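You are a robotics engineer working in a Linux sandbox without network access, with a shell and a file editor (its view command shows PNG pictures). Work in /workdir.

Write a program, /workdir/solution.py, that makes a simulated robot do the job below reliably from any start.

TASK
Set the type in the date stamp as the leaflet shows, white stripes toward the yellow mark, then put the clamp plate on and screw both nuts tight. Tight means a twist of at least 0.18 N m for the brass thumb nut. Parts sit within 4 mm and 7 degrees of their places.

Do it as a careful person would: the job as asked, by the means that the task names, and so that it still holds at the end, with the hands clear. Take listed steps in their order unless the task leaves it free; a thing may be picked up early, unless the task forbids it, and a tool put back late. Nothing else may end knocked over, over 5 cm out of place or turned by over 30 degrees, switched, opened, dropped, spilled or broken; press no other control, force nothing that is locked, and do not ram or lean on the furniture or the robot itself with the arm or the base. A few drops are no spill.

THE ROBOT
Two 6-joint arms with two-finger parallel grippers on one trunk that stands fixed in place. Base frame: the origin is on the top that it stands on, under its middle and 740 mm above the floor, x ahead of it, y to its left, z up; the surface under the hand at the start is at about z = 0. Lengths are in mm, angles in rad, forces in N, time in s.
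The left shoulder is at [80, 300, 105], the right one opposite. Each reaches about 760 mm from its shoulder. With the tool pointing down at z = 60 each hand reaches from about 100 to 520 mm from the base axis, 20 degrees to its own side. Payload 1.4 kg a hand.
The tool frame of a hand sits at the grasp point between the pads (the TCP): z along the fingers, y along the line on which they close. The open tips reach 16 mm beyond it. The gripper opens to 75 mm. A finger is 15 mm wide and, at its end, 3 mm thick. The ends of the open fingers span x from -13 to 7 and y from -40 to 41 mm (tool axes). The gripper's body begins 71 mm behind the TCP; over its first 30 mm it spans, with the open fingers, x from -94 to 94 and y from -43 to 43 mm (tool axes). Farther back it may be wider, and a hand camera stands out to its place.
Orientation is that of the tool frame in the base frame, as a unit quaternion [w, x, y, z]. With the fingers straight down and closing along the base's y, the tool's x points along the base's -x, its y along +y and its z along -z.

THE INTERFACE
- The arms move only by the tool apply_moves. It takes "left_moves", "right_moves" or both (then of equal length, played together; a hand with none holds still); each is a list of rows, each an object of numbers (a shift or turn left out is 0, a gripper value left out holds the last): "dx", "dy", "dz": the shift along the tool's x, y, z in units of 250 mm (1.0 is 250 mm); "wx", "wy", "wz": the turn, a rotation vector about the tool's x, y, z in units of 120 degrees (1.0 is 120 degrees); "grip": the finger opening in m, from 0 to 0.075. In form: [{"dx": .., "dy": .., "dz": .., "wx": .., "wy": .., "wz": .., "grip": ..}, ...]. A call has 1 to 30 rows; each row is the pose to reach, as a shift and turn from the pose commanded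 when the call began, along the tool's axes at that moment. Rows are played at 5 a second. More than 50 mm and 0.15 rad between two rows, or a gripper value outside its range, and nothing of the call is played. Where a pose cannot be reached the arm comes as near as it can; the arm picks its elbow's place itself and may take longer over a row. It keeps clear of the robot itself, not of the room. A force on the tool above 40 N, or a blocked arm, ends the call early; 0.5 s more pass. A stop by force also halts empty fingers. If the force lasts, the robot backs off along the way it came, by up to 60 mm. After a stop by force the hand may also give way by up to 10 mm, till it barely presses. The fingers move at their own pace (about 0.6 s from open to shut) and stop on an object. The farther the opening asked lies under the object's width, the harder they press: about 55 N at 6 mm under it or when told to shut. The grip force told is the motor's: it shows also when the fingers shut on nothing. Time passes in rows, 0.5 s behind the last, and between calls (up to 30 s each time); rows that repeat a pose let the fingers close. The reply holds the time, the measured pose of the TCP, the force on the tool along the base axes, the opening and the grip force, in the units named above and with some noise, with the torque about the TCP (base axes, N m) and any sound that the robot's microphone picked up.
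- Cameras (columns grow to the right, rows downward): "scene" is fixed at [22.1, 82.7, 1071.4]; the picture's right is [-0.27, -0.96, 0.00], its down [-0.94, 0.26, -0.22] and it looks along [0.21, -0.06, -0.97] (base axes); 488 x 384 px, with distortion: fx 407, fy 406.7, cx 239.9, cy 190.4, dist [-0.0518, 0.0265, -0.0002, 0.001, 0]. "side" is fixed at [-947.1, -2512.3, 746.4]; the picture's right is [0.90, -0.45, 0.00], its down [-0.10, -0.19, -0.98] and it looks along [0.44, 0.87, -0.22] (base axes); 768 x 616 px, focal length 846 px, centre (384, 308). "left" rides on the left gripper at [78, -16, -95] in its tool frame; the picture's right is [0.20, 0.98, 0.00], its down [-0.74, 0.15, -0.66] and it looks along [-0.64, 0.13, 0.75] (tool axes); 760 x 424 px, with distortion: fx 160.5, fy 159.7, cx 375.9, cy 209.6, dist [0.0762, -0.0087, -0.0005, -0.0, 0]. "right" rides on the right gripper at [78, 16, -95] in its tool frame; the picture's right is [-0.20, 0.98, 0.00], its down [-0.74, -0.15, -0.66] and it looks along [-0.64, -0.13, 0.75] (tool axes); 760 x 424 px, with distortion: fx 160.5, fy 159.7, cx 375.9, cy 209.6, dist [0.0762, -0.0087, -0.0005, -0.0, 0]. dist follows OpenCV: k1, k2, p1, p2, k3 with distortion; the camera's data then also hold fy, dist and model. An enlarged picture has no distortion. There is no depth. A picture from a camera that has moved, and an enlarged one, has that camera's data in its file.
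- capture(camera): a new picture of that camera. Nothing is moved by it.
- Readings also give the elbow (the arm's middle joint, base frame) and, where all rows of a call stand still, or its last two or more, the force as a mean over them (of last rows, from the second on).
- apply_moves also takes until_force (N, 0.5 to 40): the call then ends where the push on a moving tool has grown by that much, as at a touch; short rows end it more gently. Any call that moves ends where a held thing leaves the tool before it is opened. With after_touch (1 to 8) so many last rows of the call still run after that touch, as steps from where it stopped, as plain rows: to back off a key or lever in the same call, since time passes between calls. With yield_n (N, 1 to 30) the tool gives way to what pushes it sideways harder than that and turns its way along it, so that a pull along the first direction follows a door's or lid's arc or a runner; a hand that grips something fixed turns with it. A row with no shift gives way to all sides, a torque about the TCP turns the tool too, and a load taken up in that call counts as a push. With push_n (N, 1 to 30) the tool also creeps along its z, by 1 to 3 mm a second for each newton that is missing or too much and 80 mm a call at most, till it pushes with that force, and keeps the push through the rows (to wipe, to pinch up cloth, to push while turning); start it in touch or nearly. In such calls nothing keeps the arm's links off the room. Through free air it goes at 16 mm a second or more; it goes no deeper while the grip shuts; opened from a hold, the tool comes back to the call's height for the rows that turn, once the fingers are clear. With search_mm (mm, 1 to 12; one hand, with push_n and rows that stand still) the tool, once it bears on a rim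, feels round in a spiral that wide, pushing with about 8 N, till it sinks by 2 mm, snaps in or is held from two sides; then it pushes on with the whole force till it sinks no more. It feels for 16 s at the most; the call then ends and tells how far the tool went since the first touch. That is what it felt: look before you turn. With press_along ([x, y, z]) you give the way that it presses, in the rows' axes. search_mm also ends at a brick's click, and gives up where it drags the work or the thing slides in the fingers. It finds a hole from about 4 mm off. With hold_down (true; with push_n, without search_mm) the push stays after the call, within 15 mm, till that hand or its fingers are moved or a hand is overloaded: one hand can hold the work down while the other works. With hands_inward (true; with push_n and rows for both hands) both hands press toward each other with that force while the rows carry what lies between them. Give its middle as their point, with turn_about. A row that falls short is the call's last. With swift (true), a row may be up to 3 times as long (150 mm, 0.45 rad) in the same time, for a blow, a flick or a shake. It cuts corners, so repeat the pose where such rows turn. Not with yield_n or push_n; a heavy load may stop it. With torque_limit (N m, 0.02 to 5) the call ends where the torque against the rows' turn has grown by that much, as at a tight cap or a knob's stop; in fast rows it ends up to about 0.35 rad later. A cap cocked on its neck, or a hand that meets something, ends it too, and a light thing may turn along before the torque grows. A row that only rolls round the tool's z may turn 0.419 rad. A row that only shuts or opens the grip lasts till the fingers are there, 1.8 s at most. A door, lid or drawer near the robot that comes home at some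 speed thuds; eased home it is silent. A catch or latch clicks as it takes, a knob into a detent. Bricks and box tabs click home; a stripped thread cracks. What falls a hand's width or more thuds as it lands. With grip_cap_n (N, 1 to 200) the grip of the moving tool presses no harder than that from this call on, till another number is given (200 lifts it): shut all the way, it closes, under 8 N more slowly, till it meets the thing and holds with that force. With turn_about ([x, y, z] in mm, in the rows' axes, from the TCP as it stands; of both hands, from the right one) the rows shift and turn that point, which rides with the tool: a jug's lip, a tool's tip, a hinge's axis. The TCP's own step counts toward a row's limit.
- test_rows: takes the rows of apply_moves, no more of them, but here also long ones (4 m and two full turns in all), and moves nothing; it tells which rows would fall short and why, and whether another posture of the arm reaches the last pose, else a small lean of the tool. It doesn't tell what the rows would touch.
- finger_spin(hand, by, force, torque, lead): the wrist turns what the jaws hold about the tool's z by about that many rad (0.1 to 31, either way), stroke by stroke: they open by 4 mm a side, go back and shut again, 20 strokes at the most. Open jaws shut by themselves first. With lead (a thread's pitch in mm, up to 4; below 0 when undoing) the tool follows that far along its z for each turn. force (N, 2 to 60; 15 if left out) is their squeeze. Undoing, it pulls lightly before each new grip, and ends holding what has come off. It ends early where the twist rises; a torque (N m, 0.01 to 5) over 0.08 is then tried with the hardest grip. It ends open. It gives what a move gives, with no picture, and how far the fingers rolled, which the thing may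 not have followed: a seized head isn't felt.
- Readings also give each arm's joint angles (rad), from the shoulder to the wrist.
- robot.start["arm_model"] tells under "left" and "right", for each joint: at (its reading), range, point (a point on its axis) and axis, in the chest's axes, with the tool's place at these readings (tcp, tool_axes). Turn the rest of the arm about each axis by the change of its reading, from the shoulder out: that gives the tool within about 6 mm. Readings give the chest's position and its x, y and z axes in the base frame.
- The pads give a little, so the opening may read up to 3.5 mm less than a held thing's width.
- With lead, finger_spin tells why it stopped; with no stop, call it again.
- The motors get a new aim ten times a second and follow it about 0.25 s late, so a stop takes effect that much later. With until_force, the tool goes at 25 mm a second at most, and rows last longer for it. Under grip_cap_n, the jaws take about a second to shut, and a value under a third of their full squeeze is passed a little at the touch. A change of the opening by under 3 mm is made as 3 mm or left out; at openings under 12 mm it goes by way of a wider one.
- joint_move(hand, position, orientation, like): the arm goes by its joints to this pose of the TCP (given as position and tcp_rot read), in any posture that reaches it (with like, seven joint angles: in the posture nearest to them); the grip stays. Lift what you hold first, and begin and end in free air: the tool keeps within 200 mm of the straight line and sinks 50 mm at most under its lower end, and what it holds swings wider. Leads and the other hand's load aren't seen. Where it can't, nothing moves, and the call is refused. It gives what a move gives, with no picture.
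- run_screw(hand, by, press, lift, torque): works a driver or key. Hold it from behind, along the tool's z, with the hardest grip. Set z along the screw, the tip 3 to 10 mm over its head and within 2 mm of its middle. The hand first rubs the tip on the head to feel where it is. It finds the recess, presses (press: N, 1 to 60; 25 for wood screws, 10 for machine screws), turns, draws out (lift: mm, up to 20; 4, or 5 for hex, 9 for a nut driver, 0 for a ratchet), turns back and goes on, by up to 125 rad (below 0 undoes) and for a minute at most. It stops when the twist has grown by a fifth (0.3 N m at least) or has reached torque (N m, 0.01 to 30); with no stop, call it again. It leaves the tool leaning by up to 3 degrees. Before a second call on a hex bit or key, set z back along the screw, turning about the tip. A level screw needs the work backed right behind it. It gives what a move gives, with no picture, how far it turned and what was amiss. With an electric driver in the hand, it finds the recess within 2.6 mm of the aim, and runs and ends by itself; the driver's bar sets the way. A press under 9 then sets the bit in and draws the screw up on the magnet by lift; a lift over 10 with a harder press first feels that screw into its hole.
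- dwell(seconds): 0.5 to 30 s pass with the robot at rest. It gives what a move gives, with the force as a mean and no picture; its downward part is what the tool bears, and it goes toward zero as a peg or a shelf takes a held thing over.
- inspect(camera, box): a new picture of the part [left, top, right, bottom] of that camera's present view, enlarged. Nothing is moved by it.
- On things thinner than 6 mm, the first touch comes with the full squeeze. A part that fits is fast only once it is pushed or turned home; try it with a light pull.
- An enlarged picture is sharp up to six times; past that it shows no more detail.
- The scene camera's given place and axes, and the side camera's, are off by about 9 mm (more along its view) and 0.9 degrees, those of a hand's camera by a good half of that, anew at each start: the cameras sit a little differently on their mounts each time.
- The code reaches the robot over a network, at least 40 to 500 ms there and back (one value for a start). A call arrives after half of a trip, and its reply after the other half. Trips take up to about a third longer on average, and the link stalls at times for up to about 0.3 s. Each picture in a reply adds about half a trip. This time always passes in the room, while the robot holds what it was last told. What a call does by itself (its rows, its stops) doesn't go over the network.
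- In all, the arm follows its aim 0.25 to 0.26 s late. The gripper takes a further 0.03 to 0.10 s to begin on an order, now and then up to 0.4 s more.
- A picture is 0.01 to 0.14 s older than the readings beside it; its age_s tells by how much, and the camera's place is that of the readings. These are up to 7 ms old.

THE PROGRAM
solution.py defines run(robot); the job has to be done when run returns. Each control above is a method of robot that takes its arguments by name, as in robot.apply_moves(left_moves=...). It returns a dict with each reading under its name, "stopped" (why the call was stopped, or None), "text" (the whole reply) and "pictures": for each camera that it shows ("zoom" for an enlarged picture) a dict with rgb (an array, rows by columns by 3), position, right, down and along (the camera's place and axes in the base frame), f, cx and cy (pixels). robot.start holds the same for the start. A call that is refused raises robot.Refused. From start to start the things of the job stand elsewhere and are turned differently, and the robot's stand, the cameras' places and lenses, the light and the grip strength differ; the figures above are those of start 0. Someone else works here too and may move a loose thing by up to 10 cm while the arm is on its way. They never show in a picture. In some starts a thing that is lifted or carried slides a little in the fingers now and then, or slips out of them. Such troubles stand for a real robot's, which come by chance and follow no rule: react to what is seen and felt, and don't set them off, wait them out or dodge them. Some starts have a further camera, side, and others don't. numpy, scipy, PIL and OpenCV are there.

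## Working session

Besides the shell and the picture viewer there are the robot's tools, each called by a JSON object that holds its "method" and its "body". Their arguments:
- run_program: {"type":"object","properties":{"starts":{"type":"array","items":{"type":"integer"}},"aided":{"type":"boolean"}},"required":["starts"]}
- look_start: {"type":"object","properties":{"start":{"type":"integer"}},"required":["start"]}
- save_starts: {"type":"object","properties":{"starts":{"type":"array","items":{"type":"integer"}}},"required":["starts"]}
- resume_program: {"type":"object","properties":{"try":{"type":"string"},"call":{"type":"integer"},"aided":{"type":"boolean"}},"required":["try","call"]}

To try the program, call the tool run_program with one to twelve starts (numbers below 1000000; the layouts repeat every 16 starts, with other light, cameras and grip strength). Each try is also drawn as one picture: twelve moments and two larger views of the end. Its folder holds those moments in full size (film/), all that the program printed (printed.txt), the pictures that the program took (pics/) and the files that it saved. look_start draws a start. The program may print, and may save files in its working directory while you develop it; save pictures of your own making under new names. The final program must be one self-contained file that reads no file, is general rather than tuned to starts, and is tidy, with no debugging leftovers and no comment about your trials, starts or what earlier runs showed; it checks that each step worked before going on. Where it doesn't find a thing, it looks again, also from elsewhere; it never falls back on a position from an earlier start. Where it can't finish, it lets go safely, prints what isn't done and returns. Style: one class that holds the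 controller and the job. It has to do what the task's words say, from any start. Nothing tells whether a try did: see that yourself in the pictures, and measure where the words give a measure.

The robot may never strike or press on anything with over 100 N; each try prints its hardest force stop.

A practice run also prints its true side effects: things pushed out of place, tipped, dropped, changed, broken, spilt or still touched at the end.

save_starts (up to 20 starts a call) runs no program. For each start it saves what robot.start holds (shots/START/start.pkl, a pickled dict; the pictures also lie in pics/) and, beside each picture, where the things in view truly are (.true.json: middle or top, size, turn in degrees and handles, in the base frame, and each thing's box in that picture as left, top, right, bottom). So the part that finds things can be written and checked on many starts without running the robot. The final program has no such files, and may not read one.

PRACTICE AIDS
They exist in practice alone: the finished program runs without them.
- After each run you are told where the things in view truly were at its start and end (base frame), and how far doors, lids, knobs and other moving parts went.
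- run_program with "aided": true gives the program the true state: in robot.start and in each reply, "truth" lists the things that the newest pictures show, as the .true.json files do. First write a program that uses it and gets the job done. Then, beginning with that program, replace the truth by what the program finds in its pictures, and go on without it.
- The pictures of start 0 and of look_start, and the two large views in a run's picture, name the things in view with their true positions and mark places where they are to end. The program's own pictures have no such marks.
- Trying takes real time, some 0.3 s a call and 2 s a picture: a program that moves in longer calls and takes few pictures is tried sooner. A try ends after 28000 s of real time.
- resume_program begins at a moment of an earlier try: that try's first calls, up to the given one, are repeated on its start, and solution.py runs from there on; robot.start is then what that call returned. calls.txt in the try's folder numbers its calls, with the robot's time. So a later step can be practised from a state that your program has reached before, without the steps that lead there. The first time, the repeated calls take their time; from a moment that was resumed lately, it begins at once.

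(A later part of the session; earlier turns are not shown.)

```bash
cd /workdir; ls; wc -l src/*.py; cat src/a_math.py
```

```text
__pycache__
build.py
d1.txt
d2.txt
dev.py
dry.py
dryall.sh
e1.py
e2.py
ev.py
hooks
kin1.py
lagdata.py
lay.py
m1.py
m2.py
m3.py
mont.py
off.py
pics
pv.py
rep.py
replay.py
rf.py
runs
shots
sn.py
snap
solution.py
src
start0
t1.py
t10.py
t11.py
t12.py
t13.py
t14.py
t15.py
t16.py
t17.py
t18.py
t19.py
t2.py
t20.py
t21.py
t22.py
t23.py
t24.py
t25.py
t26.py
t27.py
t28.py
t29.py
t3.py
t4.py
t5.py
t6.py
t7.py
t8.py
t9.py
tb.sh
tips.py
tr.sh
v
   343 src/a_math.py
   659 src/b_see.py
   384 src/c_move.py
   517 src/d_job.py
   110 src/z_debug.py
  2013 total
"""Set the type in the date stamp, put the clamp plate on and screw both nuts tight.

One Kalman filter holds the poses of the parts together with the errors of the cameras and of the
joint readings; it is fed by fitting the parts' outlines to enlarged pictures.  A small planner
chooses hand and grasp, and sets a part down to take it anew where no single grasp will do.
Lengths are in mm, angles in rad, and poses are 4 x 4 matrices.
"""
import itertools
from types import SimpleNamespace as Record

import cv2
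import numpy as np
from numpy.linalg import inv, norm
from scipy.spatial import ConvexHull
from scipy.spatial.transform import Rotation

X, Y, Z = np.eye(3)
SAME = np.eye(4)


# ---------------------------------------------------------------------------------- geometry

def pose(shift=(0, 0, 0), turn=(0, 0, 0)):
    result = np.eye(4)
    result[:3, :3] = cv2.Rodrigues(np.array(turn, float))[0]
    result[:3, 3] = shift
    return result


def moved(frame, step):
    """The frame after a step (shift, rotation vector) along its own axes."""
    return frame @ pose(step[:3], step[3:])


def between(first, second):
    """The step that takes one frame to another."""
    change = inv(first) @ second
    return np.r_[change[:3, 3], Rotation.from_matrix(change[:3, :3]).as_rotvec()]


def adjoint(local):
    """The matrix that turns a small step of a frame into that of a frame riding on it."""
    result = np.kron(np.eye(2), local[:3, :3].T)
    result[:3, 3:] = local[:3, :3].T @ np.cross(local[:3, 3], np.eye(3))
    return result


def carry(frame, points):
    return np.asarray(points) @ np.swapaxes(frame[..., :3, :3], -1, -2) + frame[..., None, :3, 3]


def unit(vectors):
    return vectors / norm(vectors, axis=-1, keepdims=True)


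def spins(count):
    return np.array([pose(turn=2 * np.pi * k / count * Z) for k in range(count)])


def box(xs, ys, zs):
    return np.array(list(itertools.product(xs, ys, zs)), float)


def rectangle(xs, ys, z):
    return box(xs, ys, [z])[[0, 1, 3, 2]]


def ring(radius, height, count=24):
    return carry(spins(count), [[radius, 0, height]])[:, 0]


def apart(centres, radii, other_centres, other_radii):
    """The least distance between two groups of spheres, for one such pair or many."""
    distances = norm(centres[..., :, None, :] - other_centres[..., None, :, :], axis=-1)
    return (distances - radii[:, None] - other_radii).min((-1, -2))


def outside(obstacles, centres, radii):
    """How far groups of spheres stay out of solids that are given as (planes, margin)."""
    points = np.c_[centres.reshape(-1, 3), np.ones(centres.size // 3)].T.astype(np.float32)
    room = np.min([(planes.astype(np.float32) @ points).max(0) - margin
                   for planes, margin in obstacles], 0)
    return (room.reshape(centres.shape[:-1]) - radii).min(-1)


def solid(points):
    """The planes (outward normal, offset) that bound the convex hull of the points."""
    return np.unique(ConvexHull(points).equations.round(5), axis=0)


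def entry(planes, eye, points, margin=0.0):
    """Where rays from the eye enter a solid: 1 at the points, infinite where they miss it."""
    gap = margin - planes @ np.r_[eye, 1]
    rate = (points - eye) @ planes[:, :3].T + 1e-9
    first = np.where(rate < 0, gap / rate, 0).max(-1)
    last = np.where(rate > 0, gap / rate, np.inf).min(-1)
    return np.where(first < last, first, np.inf)


# --------------------------------------------------------------------------------- the robot

UPPER_ARM, FOREARM, WRIST, HAND, OFFSET = 264.0, (245.0, 0.0, 60.0), 73.95, 166.3, 44.0
LINKS = [((0, 0, 0), Z), ((20, 0, 0), Y), ((0, 0, UPPER_ARM), Y), (FOREARM, Y),
         ((WRIST, 0, 0), Z), ((0, 0, 0), X)]
FLANGE = pose((HAND, 0, -OFFSET), np.pi / 2 * Y)
DOWN = pose(turn=np.pi * Y)
JOINT_ZERO = np.array([0, 0, np.pi / 2, 0, np.pi / 2, 0])
JOINT_SIGNS = {"left": (-1, 1, 1, 1, 1, -1), "right": (1, 1, 1, 1, -1, 1)}
# First guess of reading minus command for falling and for rising joints; refined as the arm moves.
JOINT_LAG = 1e-3 * np.array([[4, 13, 11, 9, 7, 6], [-4, -9, -9, -7, -6, -6]])
FOLDED, RAISED = np.array([[0, -0.35, 0.32, 1.25, 0, 0], [0, -0.35, -0.35, 1.3, 0, 0]])
# A finger's cross sections: z, least and greatest x, thickness.
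FINGER = [(16, -5.5, 5.1, 2.9), (13.6, -8.3, 5.15, 3.3), (-9, -25.7, 5.7, 7), (-50, -58, 10, 21),
          (-71, -90, 10, 21)]
# The mast between the arms leans back from its foot and bears a head.
MAST = [np.vstack([ring(50, 0, 12), ring(50, 55, 12), ring(36, 90, 12)]),
        np.vstack([ring(20, 90, 8), ring(20, 545, 8) - 180 * X]),
        np.vstack([ring(20, 545, 8) - 180 * X, box((-200, -80), (-40, 40), (625, 710))])]
BASE_PLATE = box((-37, 37), (-101, 101), (-105, -93))
# How far the robot keeps a hand from the spheres of an upper arm, from the elbow down to the foot.
GUARDS = np.array([0, 0, 0, 0, 8, 34, 20])


def arm_frames(base, joints):
    """The frames of the six joints and of the tool, for one posture or many."""
    joints = np.asarray(joints)
    frames = [base]
    for k, (offset, axis) in enumerate(LINKS):
        angle = joints[..., k, None, None]
        cross = np.pad(np.cross(np.eye(3), axis), (0, 1))
        frames.append(frames[-1] @ (pose(offset) + np.sin(angle) * cross
                                    + (1 - np.cos(angle)) * (cross @ cross)))
    return frames[1:] + [frames[-1] @ FLANGE]


def arm_joints(base, tool):
    """The elbow-up posture for one tool pose or many; NaN beyond the arm's length."""
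    along, across = tool[..., :3, 2], tool[..., :3, 0]
    centre = tool[..., :3, 3] - HAND * along - OFFSET * across - base[:3, 3]
    swing = np.arctan2(centre[..., 1], centre[..., 0])
    ahead = np.stack([np.cos(swing), np.sin(swing), 0 * swing], -1)
    aside = np.cross(Z, ahead)
    bend = np.arcsin(np.clip((along * aside).sum(-1), -1, 1))
    pitch = np.arctan2(-along[..., 2], (along * ahead).sum(-1))
    out = norm(centre[..., :2], axis=-1) - LINKS[1][0][0] - WRIST * np.cos(pitch)
    up = centre[..., 2] + WRIST * np.sin(pitch)
    span = np.hypot(out, up)
    cosine = (UPPER_ARM ** 2 + span ** 2 - norm(FOREARM) ** 2) / (2 * UPPER_ARM * span)
    shoulder = np.arctan2(out, up) - np.arccos(np.where(abs(cosine) < 1, cosine, np.nan))
    forearm = np.arctan2(FOREARM[2], FOREARM[0]) - np.arctan2(
        up - UPPER_ARM * np.cos(shoulder), out - UPPER_ARM * np.sin(shoulder))
    below = -np.sin(pitch)[..., None] * ahead - np.cos(pitch)[..., None] * Z
    roll = np.arctan2((across * np.cross(along, below)).sum(-1), (across * below).sum(-1))
    return np.stack([swing, shoulder, forearm - shoulder, pitch - forearm, bend, roll], -1)


def finger_points(sections, side, gap):
    return np.vstack([box((back, front), side * (gap / 2 + np.array([0, thick])), [z])
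                      for z, back, front, thick in sections])


def hand_spheres(side, gap):
    """Spheres (x, y, z, radius) in the tool frame that cover fingers, gripper and camera."""
    finger = [(3.5, 14.5, 1.5), (-4.5, 14.5, 1.5), (3, 7, 2.7), (-4, 7, 2.7), (-11, 7, 2.7),
              (2, -4, 4), (-8, -4, 4), (-18, -4, 4), (1, -19, 7), (-13, -19, 7), (-27, -19, 7),
              (0, -38, 11), (-20, -38, 11), (-40, -38, 11), (-4, -58, 14), (-34, -58, 14),
              (-64, -60, 14)]
    spheres = [(x, s * (gap / 2 + 0.8 * r), z, r) for s in (-1, 1) for x, z, r in finger]
    spheres += [(x, y, -90, 23) for x in (-74, -44, -12) for y in (-24, 24)]
    spheres += [(-OFFSET, 0, -128, 40), (10, -8 * side, -132, 16), (45, -12 * side, -118, 16),
                (80, -16 * side, -97, 20)]
    return np.array(spheres)


# --------------------------------------------------------------------------------- the parts

SLOT_FLOOR, HOLDER_TOP, STUD_TOP, STUD_X, SLOT_Y = 20.0, 30.0, 47.0, 104.5, 15.0
BLOCK_HEIGHT, PLATE_THICKNESS, NUT_HEIGHT = 33.0, 8.0, 14.0
# A nut takes the thread this high over the plate. The twist (N m) that it is given is twice the
# 0.18 asked, as the torque is reckoned from the motors.
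THREAD_LENGTH, THREAD_PITCH, NUT_TWIST = 6.0, 1.0, 0.36
# The leaflet's steps: the red row away from the yellow mark, then the blue one, each from the
# left as seen from the mark.
ROWS = {"red": SLOT_Y, "blue": -SLOT_Y}
BLOCK_LENGTHS = {"year": 36, "month": 28, "day": 19, "word": 46}
# The short blocks go in first, while there is room beside them for the fingers.
SETTING_ORDER = ("day", "month", "year", "word")
# For each kind of edge: the mix of red, green and blue that drops across it from inside to
# outside (None where any change counts), how large a drop is a clear one as a share of the
# picture's brightness, and how much the edge has to say on whether a fit is right.
EDGE_KINDS = {"red": ((1, -1.15, 0), 0.15, 1), "blue": ((-1, 0, 1), 0.15, 1),
              "brass": ((0.5, 0.5, -1.25), 0.15, 0.15), "dark": ((-0.33, -0.33, -0.33), 0.25, 1),
              "hollow": ((-0.33, -0.33, -0.33), 0.07, 1), "rim": ((0.33, 0.33, 0.33), 0.1, 1),
              "steel": ((0.33, 0.33, 0.33), 0.15, 1), "face": (None, 0.12, 1),
              "bore": (None, 0.07, 2)}


def tints(rgb, level):
    """For each colour of the parts, where the pixels have it."""
    red, green, blue = np.moveaxis(np.log(rgb + 8), -1, 0)
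    return {"red": (red - green > 0.45) & (green - blue < 0.45), "blue": blue - red > 0.25,
            "brass": (green - blue > 0.7) & (red - green < 0.7),
            "dark": rgb.mean(-1) < 0.65 * level}


def hull_edges(points, kind):
    """Edges of a convex body; each is in outline where just one of its faces is seen."""
    hull = ConvexHull(points)
    faces = hull.equations
    return [(*points[np.delete(hull.simplices[i], k)], faces[i], faces[j],
             faces[i, :3] + faces[j, :3], kind)
            for i, others in enumerate(hull.neighbors) for k, j in enumerate(others)
            if i < j and faces[i, :3] @ faces[j, :3] < 0.999]


def flat_edges(corners, kind, up=1):
    """Edges of a polygon that lies in a top face, or in a bottom face."""
    face, never = up * np.r_[Z, -corners[0, 2]], np.array([0, 0, 0, -1])
    return [(a, b, face, never, (a + b) / 2 - corners.mean(0), kind)
            for a, b in zip(corners, np.roll(corners, 1, 0))]


def make_shape(colour, bodies, edges, spacing, rounding=0.0):
    """A union of convex bodies with points along its edges."""
    samples = []
    for a, b, *rest in edges:
        count = max(1, round(norm(b - a) / spacing))
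        samples += [(a + (b - a) * (k + 0.5) / count, (b - a) / count, *rest) for k in range(count)]
    point, stride, face, other_face, outward, kind = map(np.array, zip(*samples))
    corners = np.vstack(bodies)
    low, high = corners.min(0) - rounding, corners.max(0) + rounding
    return Record(colour=colour, corners=corners, rounding=rounding, top=bodies[0][:, 2].max(),
                  centre=(low + high) / 2, radius=norm(high - low) / 2,
                  solids=[solid(body) - [0, 0, 0, rounding] for body in bodies],
                  bounds=solid(corners) - [0, 0, 0, rounding], point=point, stride=stride,
                  face=face, other_face=other_face, outward=outward, kind=kind,
                  grasps=[], rests=[SAME], twins=SAME[None], mark=None)


def make_grasps(closing, width, point, pinch, leans):
    """Grasps that put the tool's point `pinch` on `point`, leaning about the closing line."""
    return [Record(tool=pose(point, turn * Z) @ pose(turn=np.radians(lean) * Y) @ DOWN
                   @ pose(-np.array(pinch)), width=width)
            for turn in closing for lean in leans]


def block_shape(colour, length):
    inner = np.array([-1, 1]) * (length / 2 - 0.8)
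    bodies = [box(inner, (-8.2, 8.2), (0.8, 9.2)), box(inner, (-6.2, 6.2), (0.8, BLOCK_HEIGHT - 0.8))]
    shape = make_shape(colour, bodies, [e for b in bodies for e in hull_edges(b, colour)], 1.6, 0.8)
    leans = (0, -12, 12, 24, 34, 42, 48, -24, -42, 66, -66, 132, -132, 156, -156, 180)
    shape.grasps = [grasp for lean in leans for grasp in
                    make_grasps((0, np.pi), 14, (0, 0, 25.5 if 30 < lean < 90 else 23), (-5, 0, 8), [lean])]
    shape.grasps += make_grasps((np.pi / 2, -np.pi / 2), length, (0, 0, 17), (0, 0, 13), leans)
    lying = [(1.66 * X), (-1.66 * X), (np.pi / 2 * Y), (-np.pi / 2 * Y), (np.pi * X)]
    for turn in lying:
        points = carry(pose(turn=turn), shape.corners)
        shape.rests.append(pose((*-points.mean(0)[:2], 0.8 - points[:, 2].min()), turn))
    shape.mark = Record(y=7.1, half=0.3 * length, z=23, plain=14, height=4.5, mix=(0, 1, 0))
    return shape


def nut_shape():
    """A knurled wheel on a hub. The knurl mirrors what is round it; the flat faces show better."""
    wheel = np.vstack([ring(12.8, 4), ring(12.8, NUT_HEIGHT)])
    hub = np.vstack([ring(8, 0, 8), ring(8, 4, 8)])
    edges = (hull_edges(wheel, "brass")
             + flat_edges(ring(12.35, NUT_HEIGHT), "face") + flat_edges(ring(3.3, NUT_HEIGHT, 12), "bore")
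             + flat_edges(ring(12.35, 4), "face", -1) + flat_edges(ring(7.8, 0), "bore", -1))
    shape = make_shape("brass", [wheel, hub], edges, 2)
    leans = (0, -12, 12, 24, 34, 42, 48, -24, -42, 132, 140, -132, -140)
    shape.grasps = make_grasps([0], 26, (0, 0, 7), (0, 0, 12), leans)
    shape.rests += [pose((0, 0, 12.8), np.pi / 2 * Y) @ pose(-7 * Z), pose(NUT_HEIGHT * Z, np.pi * Y)]
    shape.twins = spins(24)
    return shape


def plate_shape(seated=False):
    """A frame with two windows; once it is seated, the type fills them and only its rim shows."""
    spans = [((-122, -66), (-29, 29)), ((66, 122), (-29, 29)), ((-122, 122), (-29, -22.75)),
             ((-122, 122), (22.75, 29)), ((-122, 122), (-7.25, 7.25))]
    bodies = [box(*np.array([xs, ys, (0, PLATE_THICKNESS)]) + (1, -1)) for xs, ys in spans]
    edges = [edge for body in bodies for edge in hull_edges(body, "dark")]
    if seated:
        edges = [e for e in hull_edges(np.vstack(bodies), "dark") if max(e[0][2], e[1][2]) > 2]
        edges += flat_edges(rectangle((-121, 121), (-28, 28), PLATE_THICKNESS - 1), "face")
    shape = make_shape("dark", bodies, edges, 3, 1.0)
    shape.grasps = make_grasps([0], 58, (0, 0, 1.5), (0, 0, 16), (0, -10, 10, 20, -20, 30))
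    shape.twins = spins(2)
    return shape


def holder_shape():
    edges = flat_edges(rectangle((-122, 122), (-31, 31), HOLDER_TOP), "rim")
    for y in ROWS.values():
        edges += flat_edges(rectangle((-66, 66), (y - 9.8, y + 9.8), HOLDER_TOP), "hollow")
    studs = [box((x - 3, x + 3), (-3, 3), (HOLDER_TOP, STUD_TOP)) for x in (-STUD_X, STUD_X)]
    shape = make_shape("grey", [box((-122, 122), (-31, 31), (0, HOLDER_TOP)), *studs], edges, 3)
    shape.grasps = make_grasps((0, np.pi), 62, (0, 0, 8), (-3, 0, 16), (0, -12, 12, 24))
    shape.mark = Record(y=31.3, half=52, z=12, plain=26, height=10, mix=(0, 1, -1))
    return shape


def stud_shape():
    """What shows of a stud above the clamp plate."""
    body = np.vstack([ring(3, HOLDER_TOP + PLATE_THICKNESS, 12), ring(3, STUD_TOP - 0.8, 12),
                      ring(2.2, STUD_TOP, 12)])
    return make_shape("steel", [body], hull_edges(body, "steel"), 0.5)


def fingertip_shape(gap):
    bodies = [finger_points(FINGER[:3], side, gap) for side in (-1, 1)]
    edges = [e for b in bodies for e in hull_edges(b, "dark") if max(e[0][2], e[1][2]) > 0]
    return make_shape("dark", bodies, edges, 0.8)


def lattice(xs, ys, z, weights):
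    """Template points for a search: x, y, z and the weights of greyness and of darkness."""
    return [(x, y, z, *weights) for x in xs for y in ys]


def slab_template(z, weights, bare):
    """The holder or the plate; unless it is bare, only its ends count."""
    xs = np.linspace(-112, 112, 9) if bare else np.array([-114, -98, -82, 82, 98, 114])
    against = -0.9 * np.array(weights)
    return np.array(lattice(xs, (-24, 0, 24), z, weights) + lattice(xs, (-42, 42), z, against)
                    + lattice((-134, 134), np.linspace(-24, 24, 5), z, against))


def leaflet_template():
    """A pale sheet that slopes up from the table, with rows of dark pictures on it."""
    xs = np.linspace(-190, 190, 11)
    rows = [(xs, z, (0.5, -0.5)) for z in (18, 96, 140)]
    rows += [(xs, 208, (0.5, 0)), ((-70, -40, -10, 20, 85, 115, 145, 175), 60, (0, 1.6)),
             ((125, 155, 185), 178, (0, 1.2))]
    sheet = [point for row, z, weights in rows for point in lattice(row, [0.59 * z - 96], z, weights)]
    return np.array(sheet + lattice(xs, [-114], 0, (-1.4, 0))
                    + lattice((-232, 232), (-95, -70), 0, (-1.6, 0)))


LEAFLET = np.vstack([box((-210, 210), (-97, 97), [0]), box((-210, 210), (55, 70), [266])])
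```

```bash
cd /workdir; cat src/b_see.py
```

```text
class DateStampJob:
    """The controller (estimating, seeing, moving, planning) and the job that is done with it."""

    def __init__(self, robot):
        self.robot = robot
        self.random = np.random.default_rng(0)
        self.covariance = np.zeros((0, 0))
        self.nodes = []
        self.lenses = robot.start["pictures"]
        place = self.given_pose(self.lenses["scene"])
        self.cameras = {"scene": self.add_node("scene camera", None, place, 12, 0.013)}
        self.arms = [self.add_arm("left", 1), self.add_arm("right", -1)]
        self.holder = self.add_part("holder", holder_shape(), [])
        self.blocks = []
        for colour, y in ROWS.items():
            ends = dict(zip(BLOCK_LENGTHS, np.cumsum(list(BLOCK_LENGTHS.values()))))
            for name in SETTING_ORDER:
                length = BLOCK_LENGTHS[name]
                place = pose((ends[name] - length / 2 - max(ends.values()) / 2, y, SLOT_FLOOR))
                self.blocks.append(self.add_part(f"{colour} {name} block",
                                                 block_shape(colour, length), [place]))
        self.plate = self.add_part("clamp plate", plate_shape(), [pose(HOLDER_TOP * Z)])
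        studs = [pose((x, 0, HOLDER_TOP + PLATE_THICKNESS)) for x in (-STUD_X, STUD_X)]
        self.nuts = [self.add_part(f"nut {k}", nut_shape(), studs) for k in (1, 2)]
        self.parts = [self.holder, *self.blocks, self.plate, *self.nuts]
        # Fixed obstacles: bounding planes and the distance to keep from them.
        self.mast = [(solid(points), 16) for points in MAST]
        self.body = self.mast + [(solid(carry(arm.base, BASE_PLATE)), 3) for arm in self.arms]
        self.fixtures = {}
        self.leaflet = None
        self.table = None
        self.tight = []

    # ------------------------------------------------------------------------- estimating

    def add_state(self, deviations):
        known = len(self.covariance)
        self.covariance = np.pad(self.covariance, (0, len(deviations)))
        self.covariance[known:, known:] = np.diag(np.square(deviations))
        return slice(known, known + len(deviations))

    def add_node(self, name, parent, local, shift_error, turn_error):
        """A frame whose pose on its parent (a part, an arm, or None for the base) is estimated."""
        state = self.add_state(np.repeat([shift_error, turn_error], 3))
        node = Record(name=name, parent=parent, local=local, state=state)
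        self.nodes.append(node)
        return node

    def add_part(self, name, shape, places):
        part = self.add_node(name, None, SAME, 1, 1)
        vars(part).update(shape=shape, places=places, known=False, upset=False, facing=0, failures=[])
        return part

    def add_arm(self, name, side):
        ranges = np.delete(self.robot.start["arm_model"][name]["range"], 2, 0)
        lowest, highest = np.sort((ranges.T - JOINT_ZERO) * JOINT_SIGNS[name], 0)
        lowest[2] = -1.08    # the elbow stays bent
        arm = Record(name=name, side=side, base=pose((60, 300 * side, 105)), lowest=lowest,
                     highest=highest, offset=np.zeros(6), drift=np.zeros(6),
                     offsets=self.add_state([0.03] * 6), drifts=self.add_state([0.004] * 6),
                     lag=JOINT_LAG.copy(), rising=np.ones(6, int), held=None, astray=True,
                     refusals=[])
        self.read(arm, self.robot.start)
        arm.command = arm.reading
        arm.pictured = (arm.reading, arm.rising)
        arm.mount = pose((77.8, -16.1 * side, -95.1))
        along = unit(np.array([-0.643, 0.1335 * side, 0.7543]))
        right = unit(np.cross(along, Z))
        arm.mount[:3, :3] = np.c_[right, np.cross(along, right), along]
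        self.cameras[name] = self.add_node(name + " camera", arm, arm.mount, 4.5, 0.007)
        return arm

    def read(self, arm, reply):
        tool = pose(reply[arm.name + "_position"])
        tool[:3, :3] = Rotation.from_quat(np.roll(reply[arm.name + "_tcp_rot"], -1)).as_matrix()
        arm.reading = arm_joints(arm.base, tool)
        arm.gap, arm.angles = reply[arm.name + "_finger_gap"], reply[arm.name + "_joint angles"]
        arm.twist = reply[arm.name + "_moment"][2]

    @staticmethod
    def posture(arm):
        """The true joint angles as far as they are known."""
        return arm.reading + arm.offset + arm.drift

    def where(self, node):
        """The pose of a part, a camera or an arm's tool in the base frame."""
        if node is None:
            return SAME
        if hasattr(node, "reading"):
            return arm_frames(node.base, self.posture(node))[-1]
        return self.where(node.parent) @ node.local

    def sensitivity(self, node):
        """How that pose changes with the filter's state."""
        result = np.zeros((6, len(self.covariance)))
        if hasattr(node, "reading"):
            *frames, tool = arm_frames(node.base, self.posture(node))
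            result[:, node.offsets] = result[:, node.drifts] = np.transpose(
                [adjoint(inv(frame) @ tool)[:, 3:] @ axis for frame, (_, axis) in zip(frames, LINKS)])
        elif node is not None:
            result = adjoint(node.local) @ self.sensitivity(node.parent)
            if node.state is not None:
                result[:, node.state] += np.eye(6)
        return result

    def expectation(self, part, camera):
        """A part's pose as seen from a camera, with its sensitivity and its covariance."""
        seen = inv(self.where(camera)) @ self.where(part)
        slope = self.sensitivity(part) - adjoint(seen) @ self.sensitivity(camera)
        return seen, slope, slope @ self.covariance @ slope.T

    def loosen(self, part, deviations, forget=False):
        """Add doubt to a part's pose: shifts and turns along and about its parent's axes."""
        if forget:
            self.covariance[part.state] = 0
            self.covariance[:, part.state] = 0
        axes = np.kron(np.eye(2), part.local[:3, :3])
        self.covariance[part.state, part.state] += axes.T @ np.diag(np.square(deviations)) @ axes

    def attach(self, part, parent, place, deviations):
        """Note that a part now rides on `parent`, at about this pose in the base frame."""
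        part.parent, part.local, part.known = parent, inv(self.where(parent)) @ place, True
        self.loosen(part, deviations, forget=True)

    def relabel(self, part, twin):
        """Describe a part by a frame in which it looks the same."""
        part.local = part.local @ twin
        self.covariance[part.state] = adjoint(twin) @ self.covariance[part.state]
        self.covariance[:, part.state] = self.covariance[:, part.state] @ adjoint(twin).T

    def absorb(self, part, camera, fit):
        """The iterated Kalman update with a fitted outline."""
        total = np.zeros(len(self.covariance))
        for _ in range(3):
            seen, slope, spread = self.expectation(part, camera)
            gain = self.covariance @ slope.T @ inv(np.eye(6) + fit.information @ spread)
            step = gain @ (fit.information @ (between(seen, fit.seen) + slope @ total) + fit.pull) - total
            total += step
            for node in self.nodes:
                node.local = moved(node.local, step[node.state])
            for arm in self.arms:
                arm.offset, arm.drift = arm.offset + step[arm.offsets], arm.drift + step[arm.drifts]
        self.covariance -= gain @ fit.information @ slope @ self.covariance
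        self.covariance = (self.covariance + self.covariance.T) / 2

    def age(self, arm):
        """Sag and backlash change with the posture and with the way that each joint last went."""
        reading, rising = arm.pictured
        travel = norm(arm.reading - reading)
        kept = np.exp(-travel)
        arm.drift = kept * arm.drift
        self.covariance[arm.drifts] *= kept
        self.covariance[:, arm.drifts] *= kept
        self.covariance[arm.drifts, arm.drifts] += np.diag(
            0.004 ** 2 * (1 - kept ** 2 + (rising != arm.rising)) + min(travel + 0.0005, 0.0015) ** 2)
        arm.pictured = (arm.reading, arm.rising)

    # ----------------------------------------------------------------------------- seeing

    @staticmethod
    def given_pose(picture):
        result = pose(picture["position"])
        axes = np.c_[picture["right"], picture["down"], picture["along"]]
        result[:3, :3] = Rotation.from_matrix(axes).as_matrix()
        return result

    def lens_pixels(self, name, points):
        """Where points in a camera's frame lie in its plain, distorted picture."""
        lens = self.lenses[name]
        matrix = np.array([[lens["f"], 0, lens["cx"]], [0, lens.get("fy", lens["f"]), lens["cy"]], Z])
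        rays = np.c_[np.clip(points[:, :2] / np.maximum(points[:, 2:], 1), -2, 2), np.ones(len(points))]
        return cv2.projectPoints(rays, np.zeros(3), np.zeros(3), matrix,
                                 np.array(lens.get("dist", [0] * 5), float))[0][:, 0]

    def photo(self, name, points=None, border=0, corner=None):
        """An undistorted picture: of all in view, enlarged round some points, or of one corner."""
        camera = self.cameras[name]
        size = np.array(self.lenses[name]["rgb"].shape[1::-1])
        low, high = np.zeros(2), size
        if corner is not None:
            low = 0.44 * size * corner
            high = low + 0.56 * size
        if points is not None:
            points = np.vstack([points + step for step in np.r_[np.eye(3), -np.eye(3)] * border])
            pixels = np.clip(self.lens_pixels(name, carry(inv(self.where(camera)), points)), 0, size)
            half = size * np.clip((np.ptp(pixels, axis=0) / size).max(), 1 / 6, 1) / 2
            middle = np.clip((pixels.min(0) + pixels.max(0)) / 2, half, size - half)
            low, high = middle - half, middle + half
        reply = self.robot.inspect(camera=name, box=[int(v) for v in (*low, *high)])
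        picture = reply["pictures"]["zoom"]
        arm = camera.parent
        if arm is not None:
            arm.reading = arm_joints(arm.base, self.given_pose(picture) @ inv(arm.mount))
            self.age(arm)
        rgb = cv2.GaussianBlur(picture["rgb"].astype(np.float32), (0, 0), 0.7)
        return Record(name=name, camera=camera, rgb=rgb, f=picture["f"],
                      level=np.percentile(rgb.mean(2), 65), size=np.array(rgb.shape[1::-1]),
                      centre=np.array([picture["cx"], picture["cy"]]))

    @staticmethod
    def pixels(view, points):
        return points[..., :2] / np.maximum(points[..., 2:], 1) * view.f + view.centre

    @staticmethod
    def sample(image, pixels):
        grid = pixels.reshape(len(pixels), -1, 2).astype(np.float32)
        values = cv2.remap(image, grid, None, cv2.INTER_LINEAR, borderMode=cv2.BORDER_REPLICATE)
        return values.reshape(pixels.shape[:-1] + image.shape[2:])

    def ground(self, view, pixel, height):
        """The point at that height in the base frame which a pixel shows."""
        camera = self.where(view.camera)
        ray = camera[:3, :3] @ np.r_[(pixel - view.centre) / view.f, 1]
        return camera[:3, 3] + ray * (height - camera[2, 3]) / min(ray[2], -1e-3)

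    def behind_robot(self, camera, points, margin=0):
        """Which points a camera can't see for the arms, its own fingers or the mast."""
        eye = self.where(camera)[:3, 3]
        rays, lengths = unit(points - eye), norm(points - eye, axis=1)
        hidden = np.zeros(len(points), bool)
        for planes, _ in self.mast:
            hidden |= entry(planes, eye, points, margin) < 1
        for arm in self.arms:
            centres, radii = self.spheres(arm, self.posture(arm), arm.gap)
            if camera.parent is arm:
                keep = (norm(centres - eye, axis=1) > radii + 55) & (radii > 20)
                centres, radii = centres[keep], radii[keep]
                to_tool = inv(self.where(arm))
                for side, sections in itertools.product((-1, 1), (FINGER[:3], FINGER[2:])):
                    planes = solid(finger_points(sections, side, arm.gap))
                    hidden |= entry(planes @ to_tool, eye, points, 1.2) < 1
            along = rays @ (centres - eye).T
            near = ((centres - eye) ** 2).sum(1) - along ** 2 < (radii + margin) ** 2
            hidden |= (near & (along > 0) & (along < lengths[:, None])).any(1)
        return hidden

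    def hidden(self, part, camera, points):
        """Which points are covered, or stand against something of the part's own colour."""
        if part.name == "fingertips":
            return np.zeros(len(points), bool)
        eye = self.where(camera)[:3, 3]
        hidden = self.behind_robot(camera, points)
        if "leaflet" in self.fixtures:
            hidden |= entry(self.fixtures["leaflet"][0], eye, points) < 1
        for other in self.parts:
            if other.known and other is not (self.holder if part.name == "stud" else part):
                to_other = inv(self.where(other))
                limit = np.inf if other.shape.colour == part.shape.colour else 1
                margin = -2 if other is self.holder and part is self.plate else 0.8
                for planes in other.shape.solids:
                    hidden |= entry(planes @ to_other, eye, points, margin) < limit
        return hidden

    def outline(self, part, view, seen):
        """The points of a part's outline that a picture should show if it has this pose."""
        shape, eye = part.shape, inv(seen)[:, 3]
        keep = (shape.face @ eye > 0) != (shape.other_face @ eye > 0)
        point, kind = shape.point[keep], shape.kind[keep]
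        across = np.cross(unit(point - eye[:3]), shape.stride[keep])
        out = unit(across) * np.sign((across * shape.outward[keep]).sum(1))[:, None]
        point = point + shape.rounding * out
        probe = point + 0.7 * out
        free = np.all([entry(planes, eye[:3], probe) == np.inf for planes in shape.solids], 0)
        in_camera = carry(seen, point)
        pixel = self.pixels(view, in_camera)
        keep = ((free | (kind != shape.colour)) & (in_camera[:, 2] > 15)
                & (pixel > 4).all(1) & (pixel < view.size - 5).all(1))
        scale = view.f / np.maximum(in_camera[:, 2], 1)
        weight = np.minimum(norm(across, axis=1) * scale / 4, 1) * [EDGE_KINDS[name][2] for name in kind]
        whole = weight[free | (kind != shape.colour)].sum()
        keep[keep] = ~self.hidden(part, view.camera, carry(self.where(view.camera) @ seen, probe[keep]))
        normal = (out @ seen[:3, :3].T)[keep, :2]
        scale = scale[keep] / norm(normal, axis=1)
        slope = np.c_[out, np.cross(point, out)][keep] * scale[:, None]
        if shape.colour == "brass":
            slope[:, 5] = 0
        return Record(pixel=pixel[keep], normal=unit(normal), slope=slope, scale=scale,
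                      kind=kind[keep], weight=weight[keep], share=weight[keep].sum() / whole)

    def edge_scores(self, view, outline, reach):
        """Along each outline point's normal: how clear an edge is at each pixel, and its exact place."""
< truncated lines 282-420 >
...           for rest in shape.rests:
                places = spins(48) @ rest
                height = carry(rest, [shape.centre])[0, 2]
                places[:, :2, 3] += self.ground(view, blob.middle, height)[:2]
                pixels = self.pixels(view, carry(to_camera @ places, shape.corners))
                excess = extent - (pixels @ fan.T).max(1) - shape.rounding * blob.scale
                shift = excess @ fan * 2 / len(fan)
                excess -= shift @ fan.T
                excess -= np.clip(excess.mean(1, keepdims=True), -1.5, 1.5)
                misfit = excess.std(1) / blob.scale + abs(excess.mean(1)) / blob.scale / 2
                best = misfit.argmin()
                places[best, :3, 3] += (self.ground(view, blob.middle + shift[best], height)
                                        - self.ground(view, blob.middle, height))
                result.append((misfit[best] + 0.8 * (rest[2, 2] < 0.9), part, places[best]))
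        return sorted(result, key=lambda guess: guess[0])

    def try_guess(self, part, view, place, error):
        """Fit a part that is supposed to rest at about this place."""
        seen = inv(self.where(view.camera)) @ place
        slope = adjoint(seen) @ self.sensitivity(view.camera)
        axes = np.kron(np.eye(2), place[:3, :3])
        spread = axes.T @ np.diag(np.square([error, error, 0.5, 0.01, 0.01, error / part.shape.radius])) @ axes
        ray = np.r_[unit(inv(seen)[:3, 3]), 0, 0, 0]
        doubt = slope @ self.covariance @ slope.T
        spread[3:, 3:] += doubt[3:, 3:]
        return self.fit(part, view, seen, spread + 2 * np.outer(ray, ray) * np.trace(doubt[:3, :3]))

    def accept_guess(self, part, view, place, fit):
        """Take over a fit that was made from a guess: the part was moved if it isn't where it was."""
        seen, _, spread = self.expectation(part, view.camera)
        twin = min(spins(2), key=lambda twin: norm(between(seen, fit.seen @ twin)[3:]))
        if part in self.nuts:
            twin = twin @ pose(turn=between(fit.seen @ twin, seen)[5] * Z)
        fit.seen, turn = fit.seen @ twin, adjoint(twin)
        fit.information, fit.pull = turn @ fit.information @ turn.T, turn @ fit.pull
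        offset = between(seen, fit.seen)
        doubt = spread + inv(fit.information + np.diag(np.repeat([0.01, 30], 3)))
        if not part.known or offset @ inv(doubt) @ offset > 25:
            for other in self.loose():
                if norm(self.where(other)[:3, 3] - place[:3, 3]) < 12:
                    other.known = False
            self.attach(part, None, place @ twin, (40, 40, 0.4, 0.004, 0.004, 0.3))
            part.facing = 0
        self.absorb(part, view.camera, fit)
        self.read_mark(part, view)

    def loose(self):
        return [part for part in self.parts if part.known and part.parent is None]

    def whole(self, view, blob, colour):
        """Whether a blob is neither cut by the picture's border nor partly covered."""
        rim = blob.rim + 2.5 * blob.scale * unit(blob.rim - blob.middle + 1e-6)
        if (rim < 1).any() or (rim > view.size - 2).any():
            return False
        points = np.array([self.ground(view, pixel, 6) for pixel in rim])
        eye = self.where(view.camera)[:3, 3]
        covered = any((entry(part.shape.solids[0] @ inv(self.where(part)), eye, points, -3) < 1).any()
                      for part in self.parts if part.known and part.shape.colour != colour)
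        margin = 16 if view.name == "scene" else 3
        return not covered and not self.behind_robot(view.camera, points, margin).any()

    def identify(self, view, blob, colour):
        """Make out which part a blob of an enlarged picture is, and take its pose; gives the part."""
        parts = [p for p in self.parts if p.shape.colour == colour and (p.parent is None or not p.known)]
        if colour == "brass":
            parts = sorted(parts, key=lambda p: norm(self.where(p)[:3, 3] - blob.spot) if p.known else 45)[:1]
        trials = []
        for misfit, part, place in self.guesses(view, blob, parts)[:3] * self.whole(view, blob, colour):
            fit = self.try_guess(part, view, place, 1.5) if misfit < 2.5 else None
            if self.convincing(fit) and fit.share > 0.55 and fit.support > 0.75:
                unlikely = 0.2 * (place[2, 2] < 0.9 and not part.upset)
                if place[2, 2] < -0.9:    # upside down, a nut shows all the same edges, and its hub
                    unlikely += -0.5 if part in self.nuts else 0.05
                trials.append((fit.support - 0.1 * misfit - unlikely, part, place, fit))
        if not trials:
            return None
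        _, part, place, fit = max(trials, key=lambda trial: trial[0])
        self.accept_guess(part, view, place, fit)
        return part

    def scan(self, view, template, cell, yaws):
        """The places on the table at which a template of greyness and darkness matches best."""
        xs, ys = np.arange(-400, 1150, cell), np.arange(-950, 1000, cell)
        floor = np.stack(np.meshgrid(xs, ys, [0.0], indexing="ij"), -1)[:, :, 0]
        layers = {}
        for z in sorted({0, *template[:, 2]}):
            points = (floor + z * Z).reshape(-1, 3)
            in_camera = carry(inv(self.where(view.camera)), points)
            pixels = self.pixels(view, in_camera)
            shown = (in_camera[:, 2] > 20) & (pixels > 0).all(1) & (pixels < view.size - 1).all(1)
            shown[shown] = ~self.behind_robot(view.camera, points[shown], 10)
            rgb = np.log(self.sample(view.rgb, pixels.reshape(len(xs), -1, 2)) + 8)
            looks = np.stack([rgb[..., 2] - rgb[..., 0], -rgb.mean(2)], -1)
            shown = shown.reshape(looks.shape[:2])
            if z == 0:
                table = np.median(looks[shown & (norm(floor[..., :2] - (280, 50), axis=2) < 320)], axis=0)
            grey, dark = np.moveaxis(np.clip((looks - table - (0.08, 0.45)) / (0.06, 0.25), -1, 1), -1, 0)
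            layers[z] = np.stack([np.minimum(grey, -dark), dark]).astype(np.float32) * shown
        rim = int(np.ceil(norm(template[:, :2], axis=1).max() / cell))
        total = np.zeros((len(yaws), len(xs) - 2 * rim, len(ys) - 2 * rim), np.float32)
        for sums, yaw in zip(total, yaws):
            cells = rim + np.rint(carry(pose(turn=yaw * Z), template[:, :3])[:, :2] / cell).astype(int)
            for (i, j), (z, *weights) in zip(cells, template[:, 2:]):
                for layer, weight in zip(layers[z], weights):
                    if weight:
                        sums += np.float32(weight) * layer[i:i + sums.shape[0], j:j + sums.shape[1]]
        found, apart = [], int(50 / cell)
        for _ in range(4):
            k, i, j = np.unravel_index(total.argmax(), total.shape)
            found.append((total[k, i, j] / abs(template[:, 3:]).sum(),
                          pose((xs[i + rim], ys[j + rim], 0), yaws[k] * Z)))
            total[:, max(i - apart, 0):i + apart, max(j - apart, 0):j + apart] = -np.inf
        return found

    def find_leaflet(self, view):
        """Find the leaflet, which stands with its back to a wall; tells how well it matched."""
        score, place = self.scan(view, leaflet_template(), 10, np.radians(np.arange(-210, 31, 3)))[0]
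        if self.leaflet is None or score > self.leaflet.score:
            self.leaflet = Record(score=score, seen=inv(self.where(view.camera)) @ place)
        return self.leaflet.score

    def map_room(self):
        """Fence off the leaflet, the wall behind it, and all that is well to the side of the things."""
        place = self.where(self.cameras["scene"]) @ self.leaflet.seen
        self.fixtures["leaflet"] = (solid(LEAFLET) @ inv(place), 12)
        self.fixtures["wall"] = (np.array([[0, -1, 0, 100]]) @ inv(place), 12)
        points = np.vstack([carry(place, box((-190, 190), [-100], [0])), [0, 0, 0],
                            *(arm.base[:3, 3] for arm in self.arms),
                            *(carry(self.where(part), part.shape.corners) for part in self.loose())])
        self.table = solid(np.vstack([points * (1, 1, 0) + z * Z for z in (-900, 900)]))
        for name, way in (("left side", -place[:3, 0]), ("right side", place[:3, 0])):
            self.fixtures[name] = (np.r_[-way, (points @ way).max() + 150][None], 5)

    def discover(self, name):
        """Take a closer look at all that a camera shows and that isn't accounted for."""
        if not self.holder.known and self.holder.facing:
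            self.holder.known = self.follow_holder(name, 5)
        view = self.photo(name)
        for part, weights in ((self.plate, (0, 1)), (self.holder, (1, 0))):
            if not part.known:
                bare = all(other.parent is not part for other in self.parts)
                template = slab_template(part.shape.top, weights, bare)
                for score, place in self.scan(view, template, 5, np.radians(np.arange(0, 180, 4))):
                    if score > 0.42 and not part.known:
                        close = self.photo(name, carry(place, part.shape.corners), 25)
                        fit = self.try_guess(part, close, place, 4)
                        if self.convincing(fit) and fit.share > 0.45 and fit.support > 0.72:
                            self.accept_guess(part, close, place, fit)
        corners = [(0, 0), (0, 1), (1, 0), (1, 1)] if name == "scene" else []
        for corner in [None, *corners]:
            if all(part.known for part in self.blocks + self.nuts):
                break
            view = view if corner is None else self.photo(name, corner=corner)
            for blob, colour in self.strangers(view):
                if self.whole(view, blob, colour):
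                    self.notice(self.photo(name, blob.spot[None], 50))

    def strangers(self, view):
        """The blobs of a picture where no part of their colour (nor the yellow mark) is known to be."""
        for colour in ("red", "blue", "brass"):
            for blob in self.blobs(view, colour):
                eye = self.where(view.camera)[:3, 3]
                if all(entry(part.shape.bounds @ inv(self.where(part)), eye, blob.spot[None], 2)[0] == np.inf
                       for part in self.parts if part.known
                       and (part.shape.colour == colour or (part is self.holder and colour == "brass"))):
                    yield blob, colour

    def notice(self, view):
        for blob, colour in self.strangers(view):
            self.identify(view, blob, colour)

    def register(self, name):
        """Line a camera up roughly, by the shift that brings most of its blobs onto known parts."""
        view = self.photo(name)
        pairs = [(part, blob) for colour in ("red", "blue", "brass") for blob in self.blobs(view, colour)
                 for part in self.loose() if part.shape.colour == colour and blob.scale > 0.35
                 and norm((blob.spot - self.where(part)[:3, 3])[:2]) < 75 and self.whole(view, blob, colour)]
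        if not pairs:
            return
        centres = np.array([carry(self.where(part), [part.shape.centre])[0] for part, _ in pairs])
        shifts = np.array([self.ground(view, blob.middle, centre[2]) for (_, blob), centre in zip(pairs, centres)])
        shifts -= centres
        agree = norm(shifts[:, None] - shifts, axis=2) < 8 + 0.08 * norm(centres[:, None] - centres, axis=2)
        for k in np.flatnonzero(agree[np.argmax(agree.sum(1) - norm(shifts, axis=1) / 40)]):
            part, blob = pairs[k]
            seen, _, spread = self.expectation(part, view.camera)
            centre = carry(seen, [part.shape.centre])[0]
            ray = unit(np.r_[(blob.middle - view.centre) / view.f, 1])
            step = np.r_[seen[:3, :3].T @ (ray * (ray @ centre) - centre), 0, 0, 0]
            across = np.pad(np.eye(3) - np.outer(ray @ seen[:3, :3], ray @ seen[:3, :3]), (0, 3))
            if step @ inv(spread + 16 * np.eye(6)) @ step < 14:
                self.absorb(part, view.camera, Record(seen=moved(seen, step), information=across / 16, pull=0))

    def close_up(self, name, part, border=10):
        doubt = np.trace(self.expectation(part, self.cameras[name])[2][:3, :3]) ** 0.5
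        return self.photo(name, carry(self.where(part), part.shape.corners), border + 2 * doubt)

    def look(self, name, part):
        """Picture a part and refine its pose; tells whether it was made out."""
        view = self.close_up(name, part)
        colour = part.shape.colour
        if part.parent is None and colour in ("red", "blue", "brass"):
            for blob in sorted(self.blobs(view, colour),
                               key=lambda blob: norm(blob.spot - self.where(part)[:3, 3]))[:2]:
                if self.identify(view, blob, colour) is part:
                    return True
        return part.known and self.track(part, view)

    def follow_holder(self, name, shift):
        """Refine the holder's pose, as it may have slid; once the plate is on, that is what shows of it."""
        self.loosen(self.holder, shift * np.array([1, 1, 0, 0, 0, 0.007]))
        shown = self.plate if self.plate.parent is self.holder else self.holder
        return self.track(shown, self.close_up(name, shown))

    def fills(self, block, view):
        """Whether a block's colour shows where it should stand; None if that place is hidden."""
        half = block.shape.corners[:, 0].max() - 2
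        points = carry(self.where(block), box(np.linspace(-half, half, 9), (-5, 0, 5), (16, 22, 28)))
        pixels = self.pixels(view, carry(inv(self.where(view.camera)), points))
        clear = ~self.hidden(block, view.camera, points) & ((pixels > 0) & (pixels < view.size)).all(1)
        if clear.sum() < 10:
            return None
        return tints(self.sample(view.rgb, pixels[clear]), view.level)[block.shape.colour].mean() > 0.2

    def find_fingertips(self, arm):
        """The fingertips in a hand's picture show how its camera sits."""
        tips = Record(name="fingertips", parent=arm, local=SAME, state=None, shape=fingertip_shape(arm.gap))
        return self.track(tips, self.close_up(arm.name, tips, 0))

    def spheres(self, arm, joints, gap):
        """Centres and radii of spheres that cover an arm from hand to foot, for one posture or many."""
        frames = arm_frames(arm.base, joints)
        hand = hand_spheres(arm.side, gap)
        links = [(frames[6], hand),
                 (frames[3], np.array([(WRIST, 0, 0, 36), (66, 0, 64, 41), (0, 0, 0, 40)])),
                 (frames[2], np.array([(x, 0, 60, 36) for x in (50, 95, 140, 185)] + [(15, 0, 35, 48)])),
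                 (frames[1], np.array([(0, 0, 255, 50)] + [(0, 0, z, 36) for z in (200, 150, 100, 50, 0)])),
                 (frames[0], np.array([(0, 0, -62, 40)]))]
        return (np.concatenate([carry(frame, balls[:, :3]) for frame, balls in links], -2),
                np.concatenate([balls[:, 3] for _, balls in links]))
```

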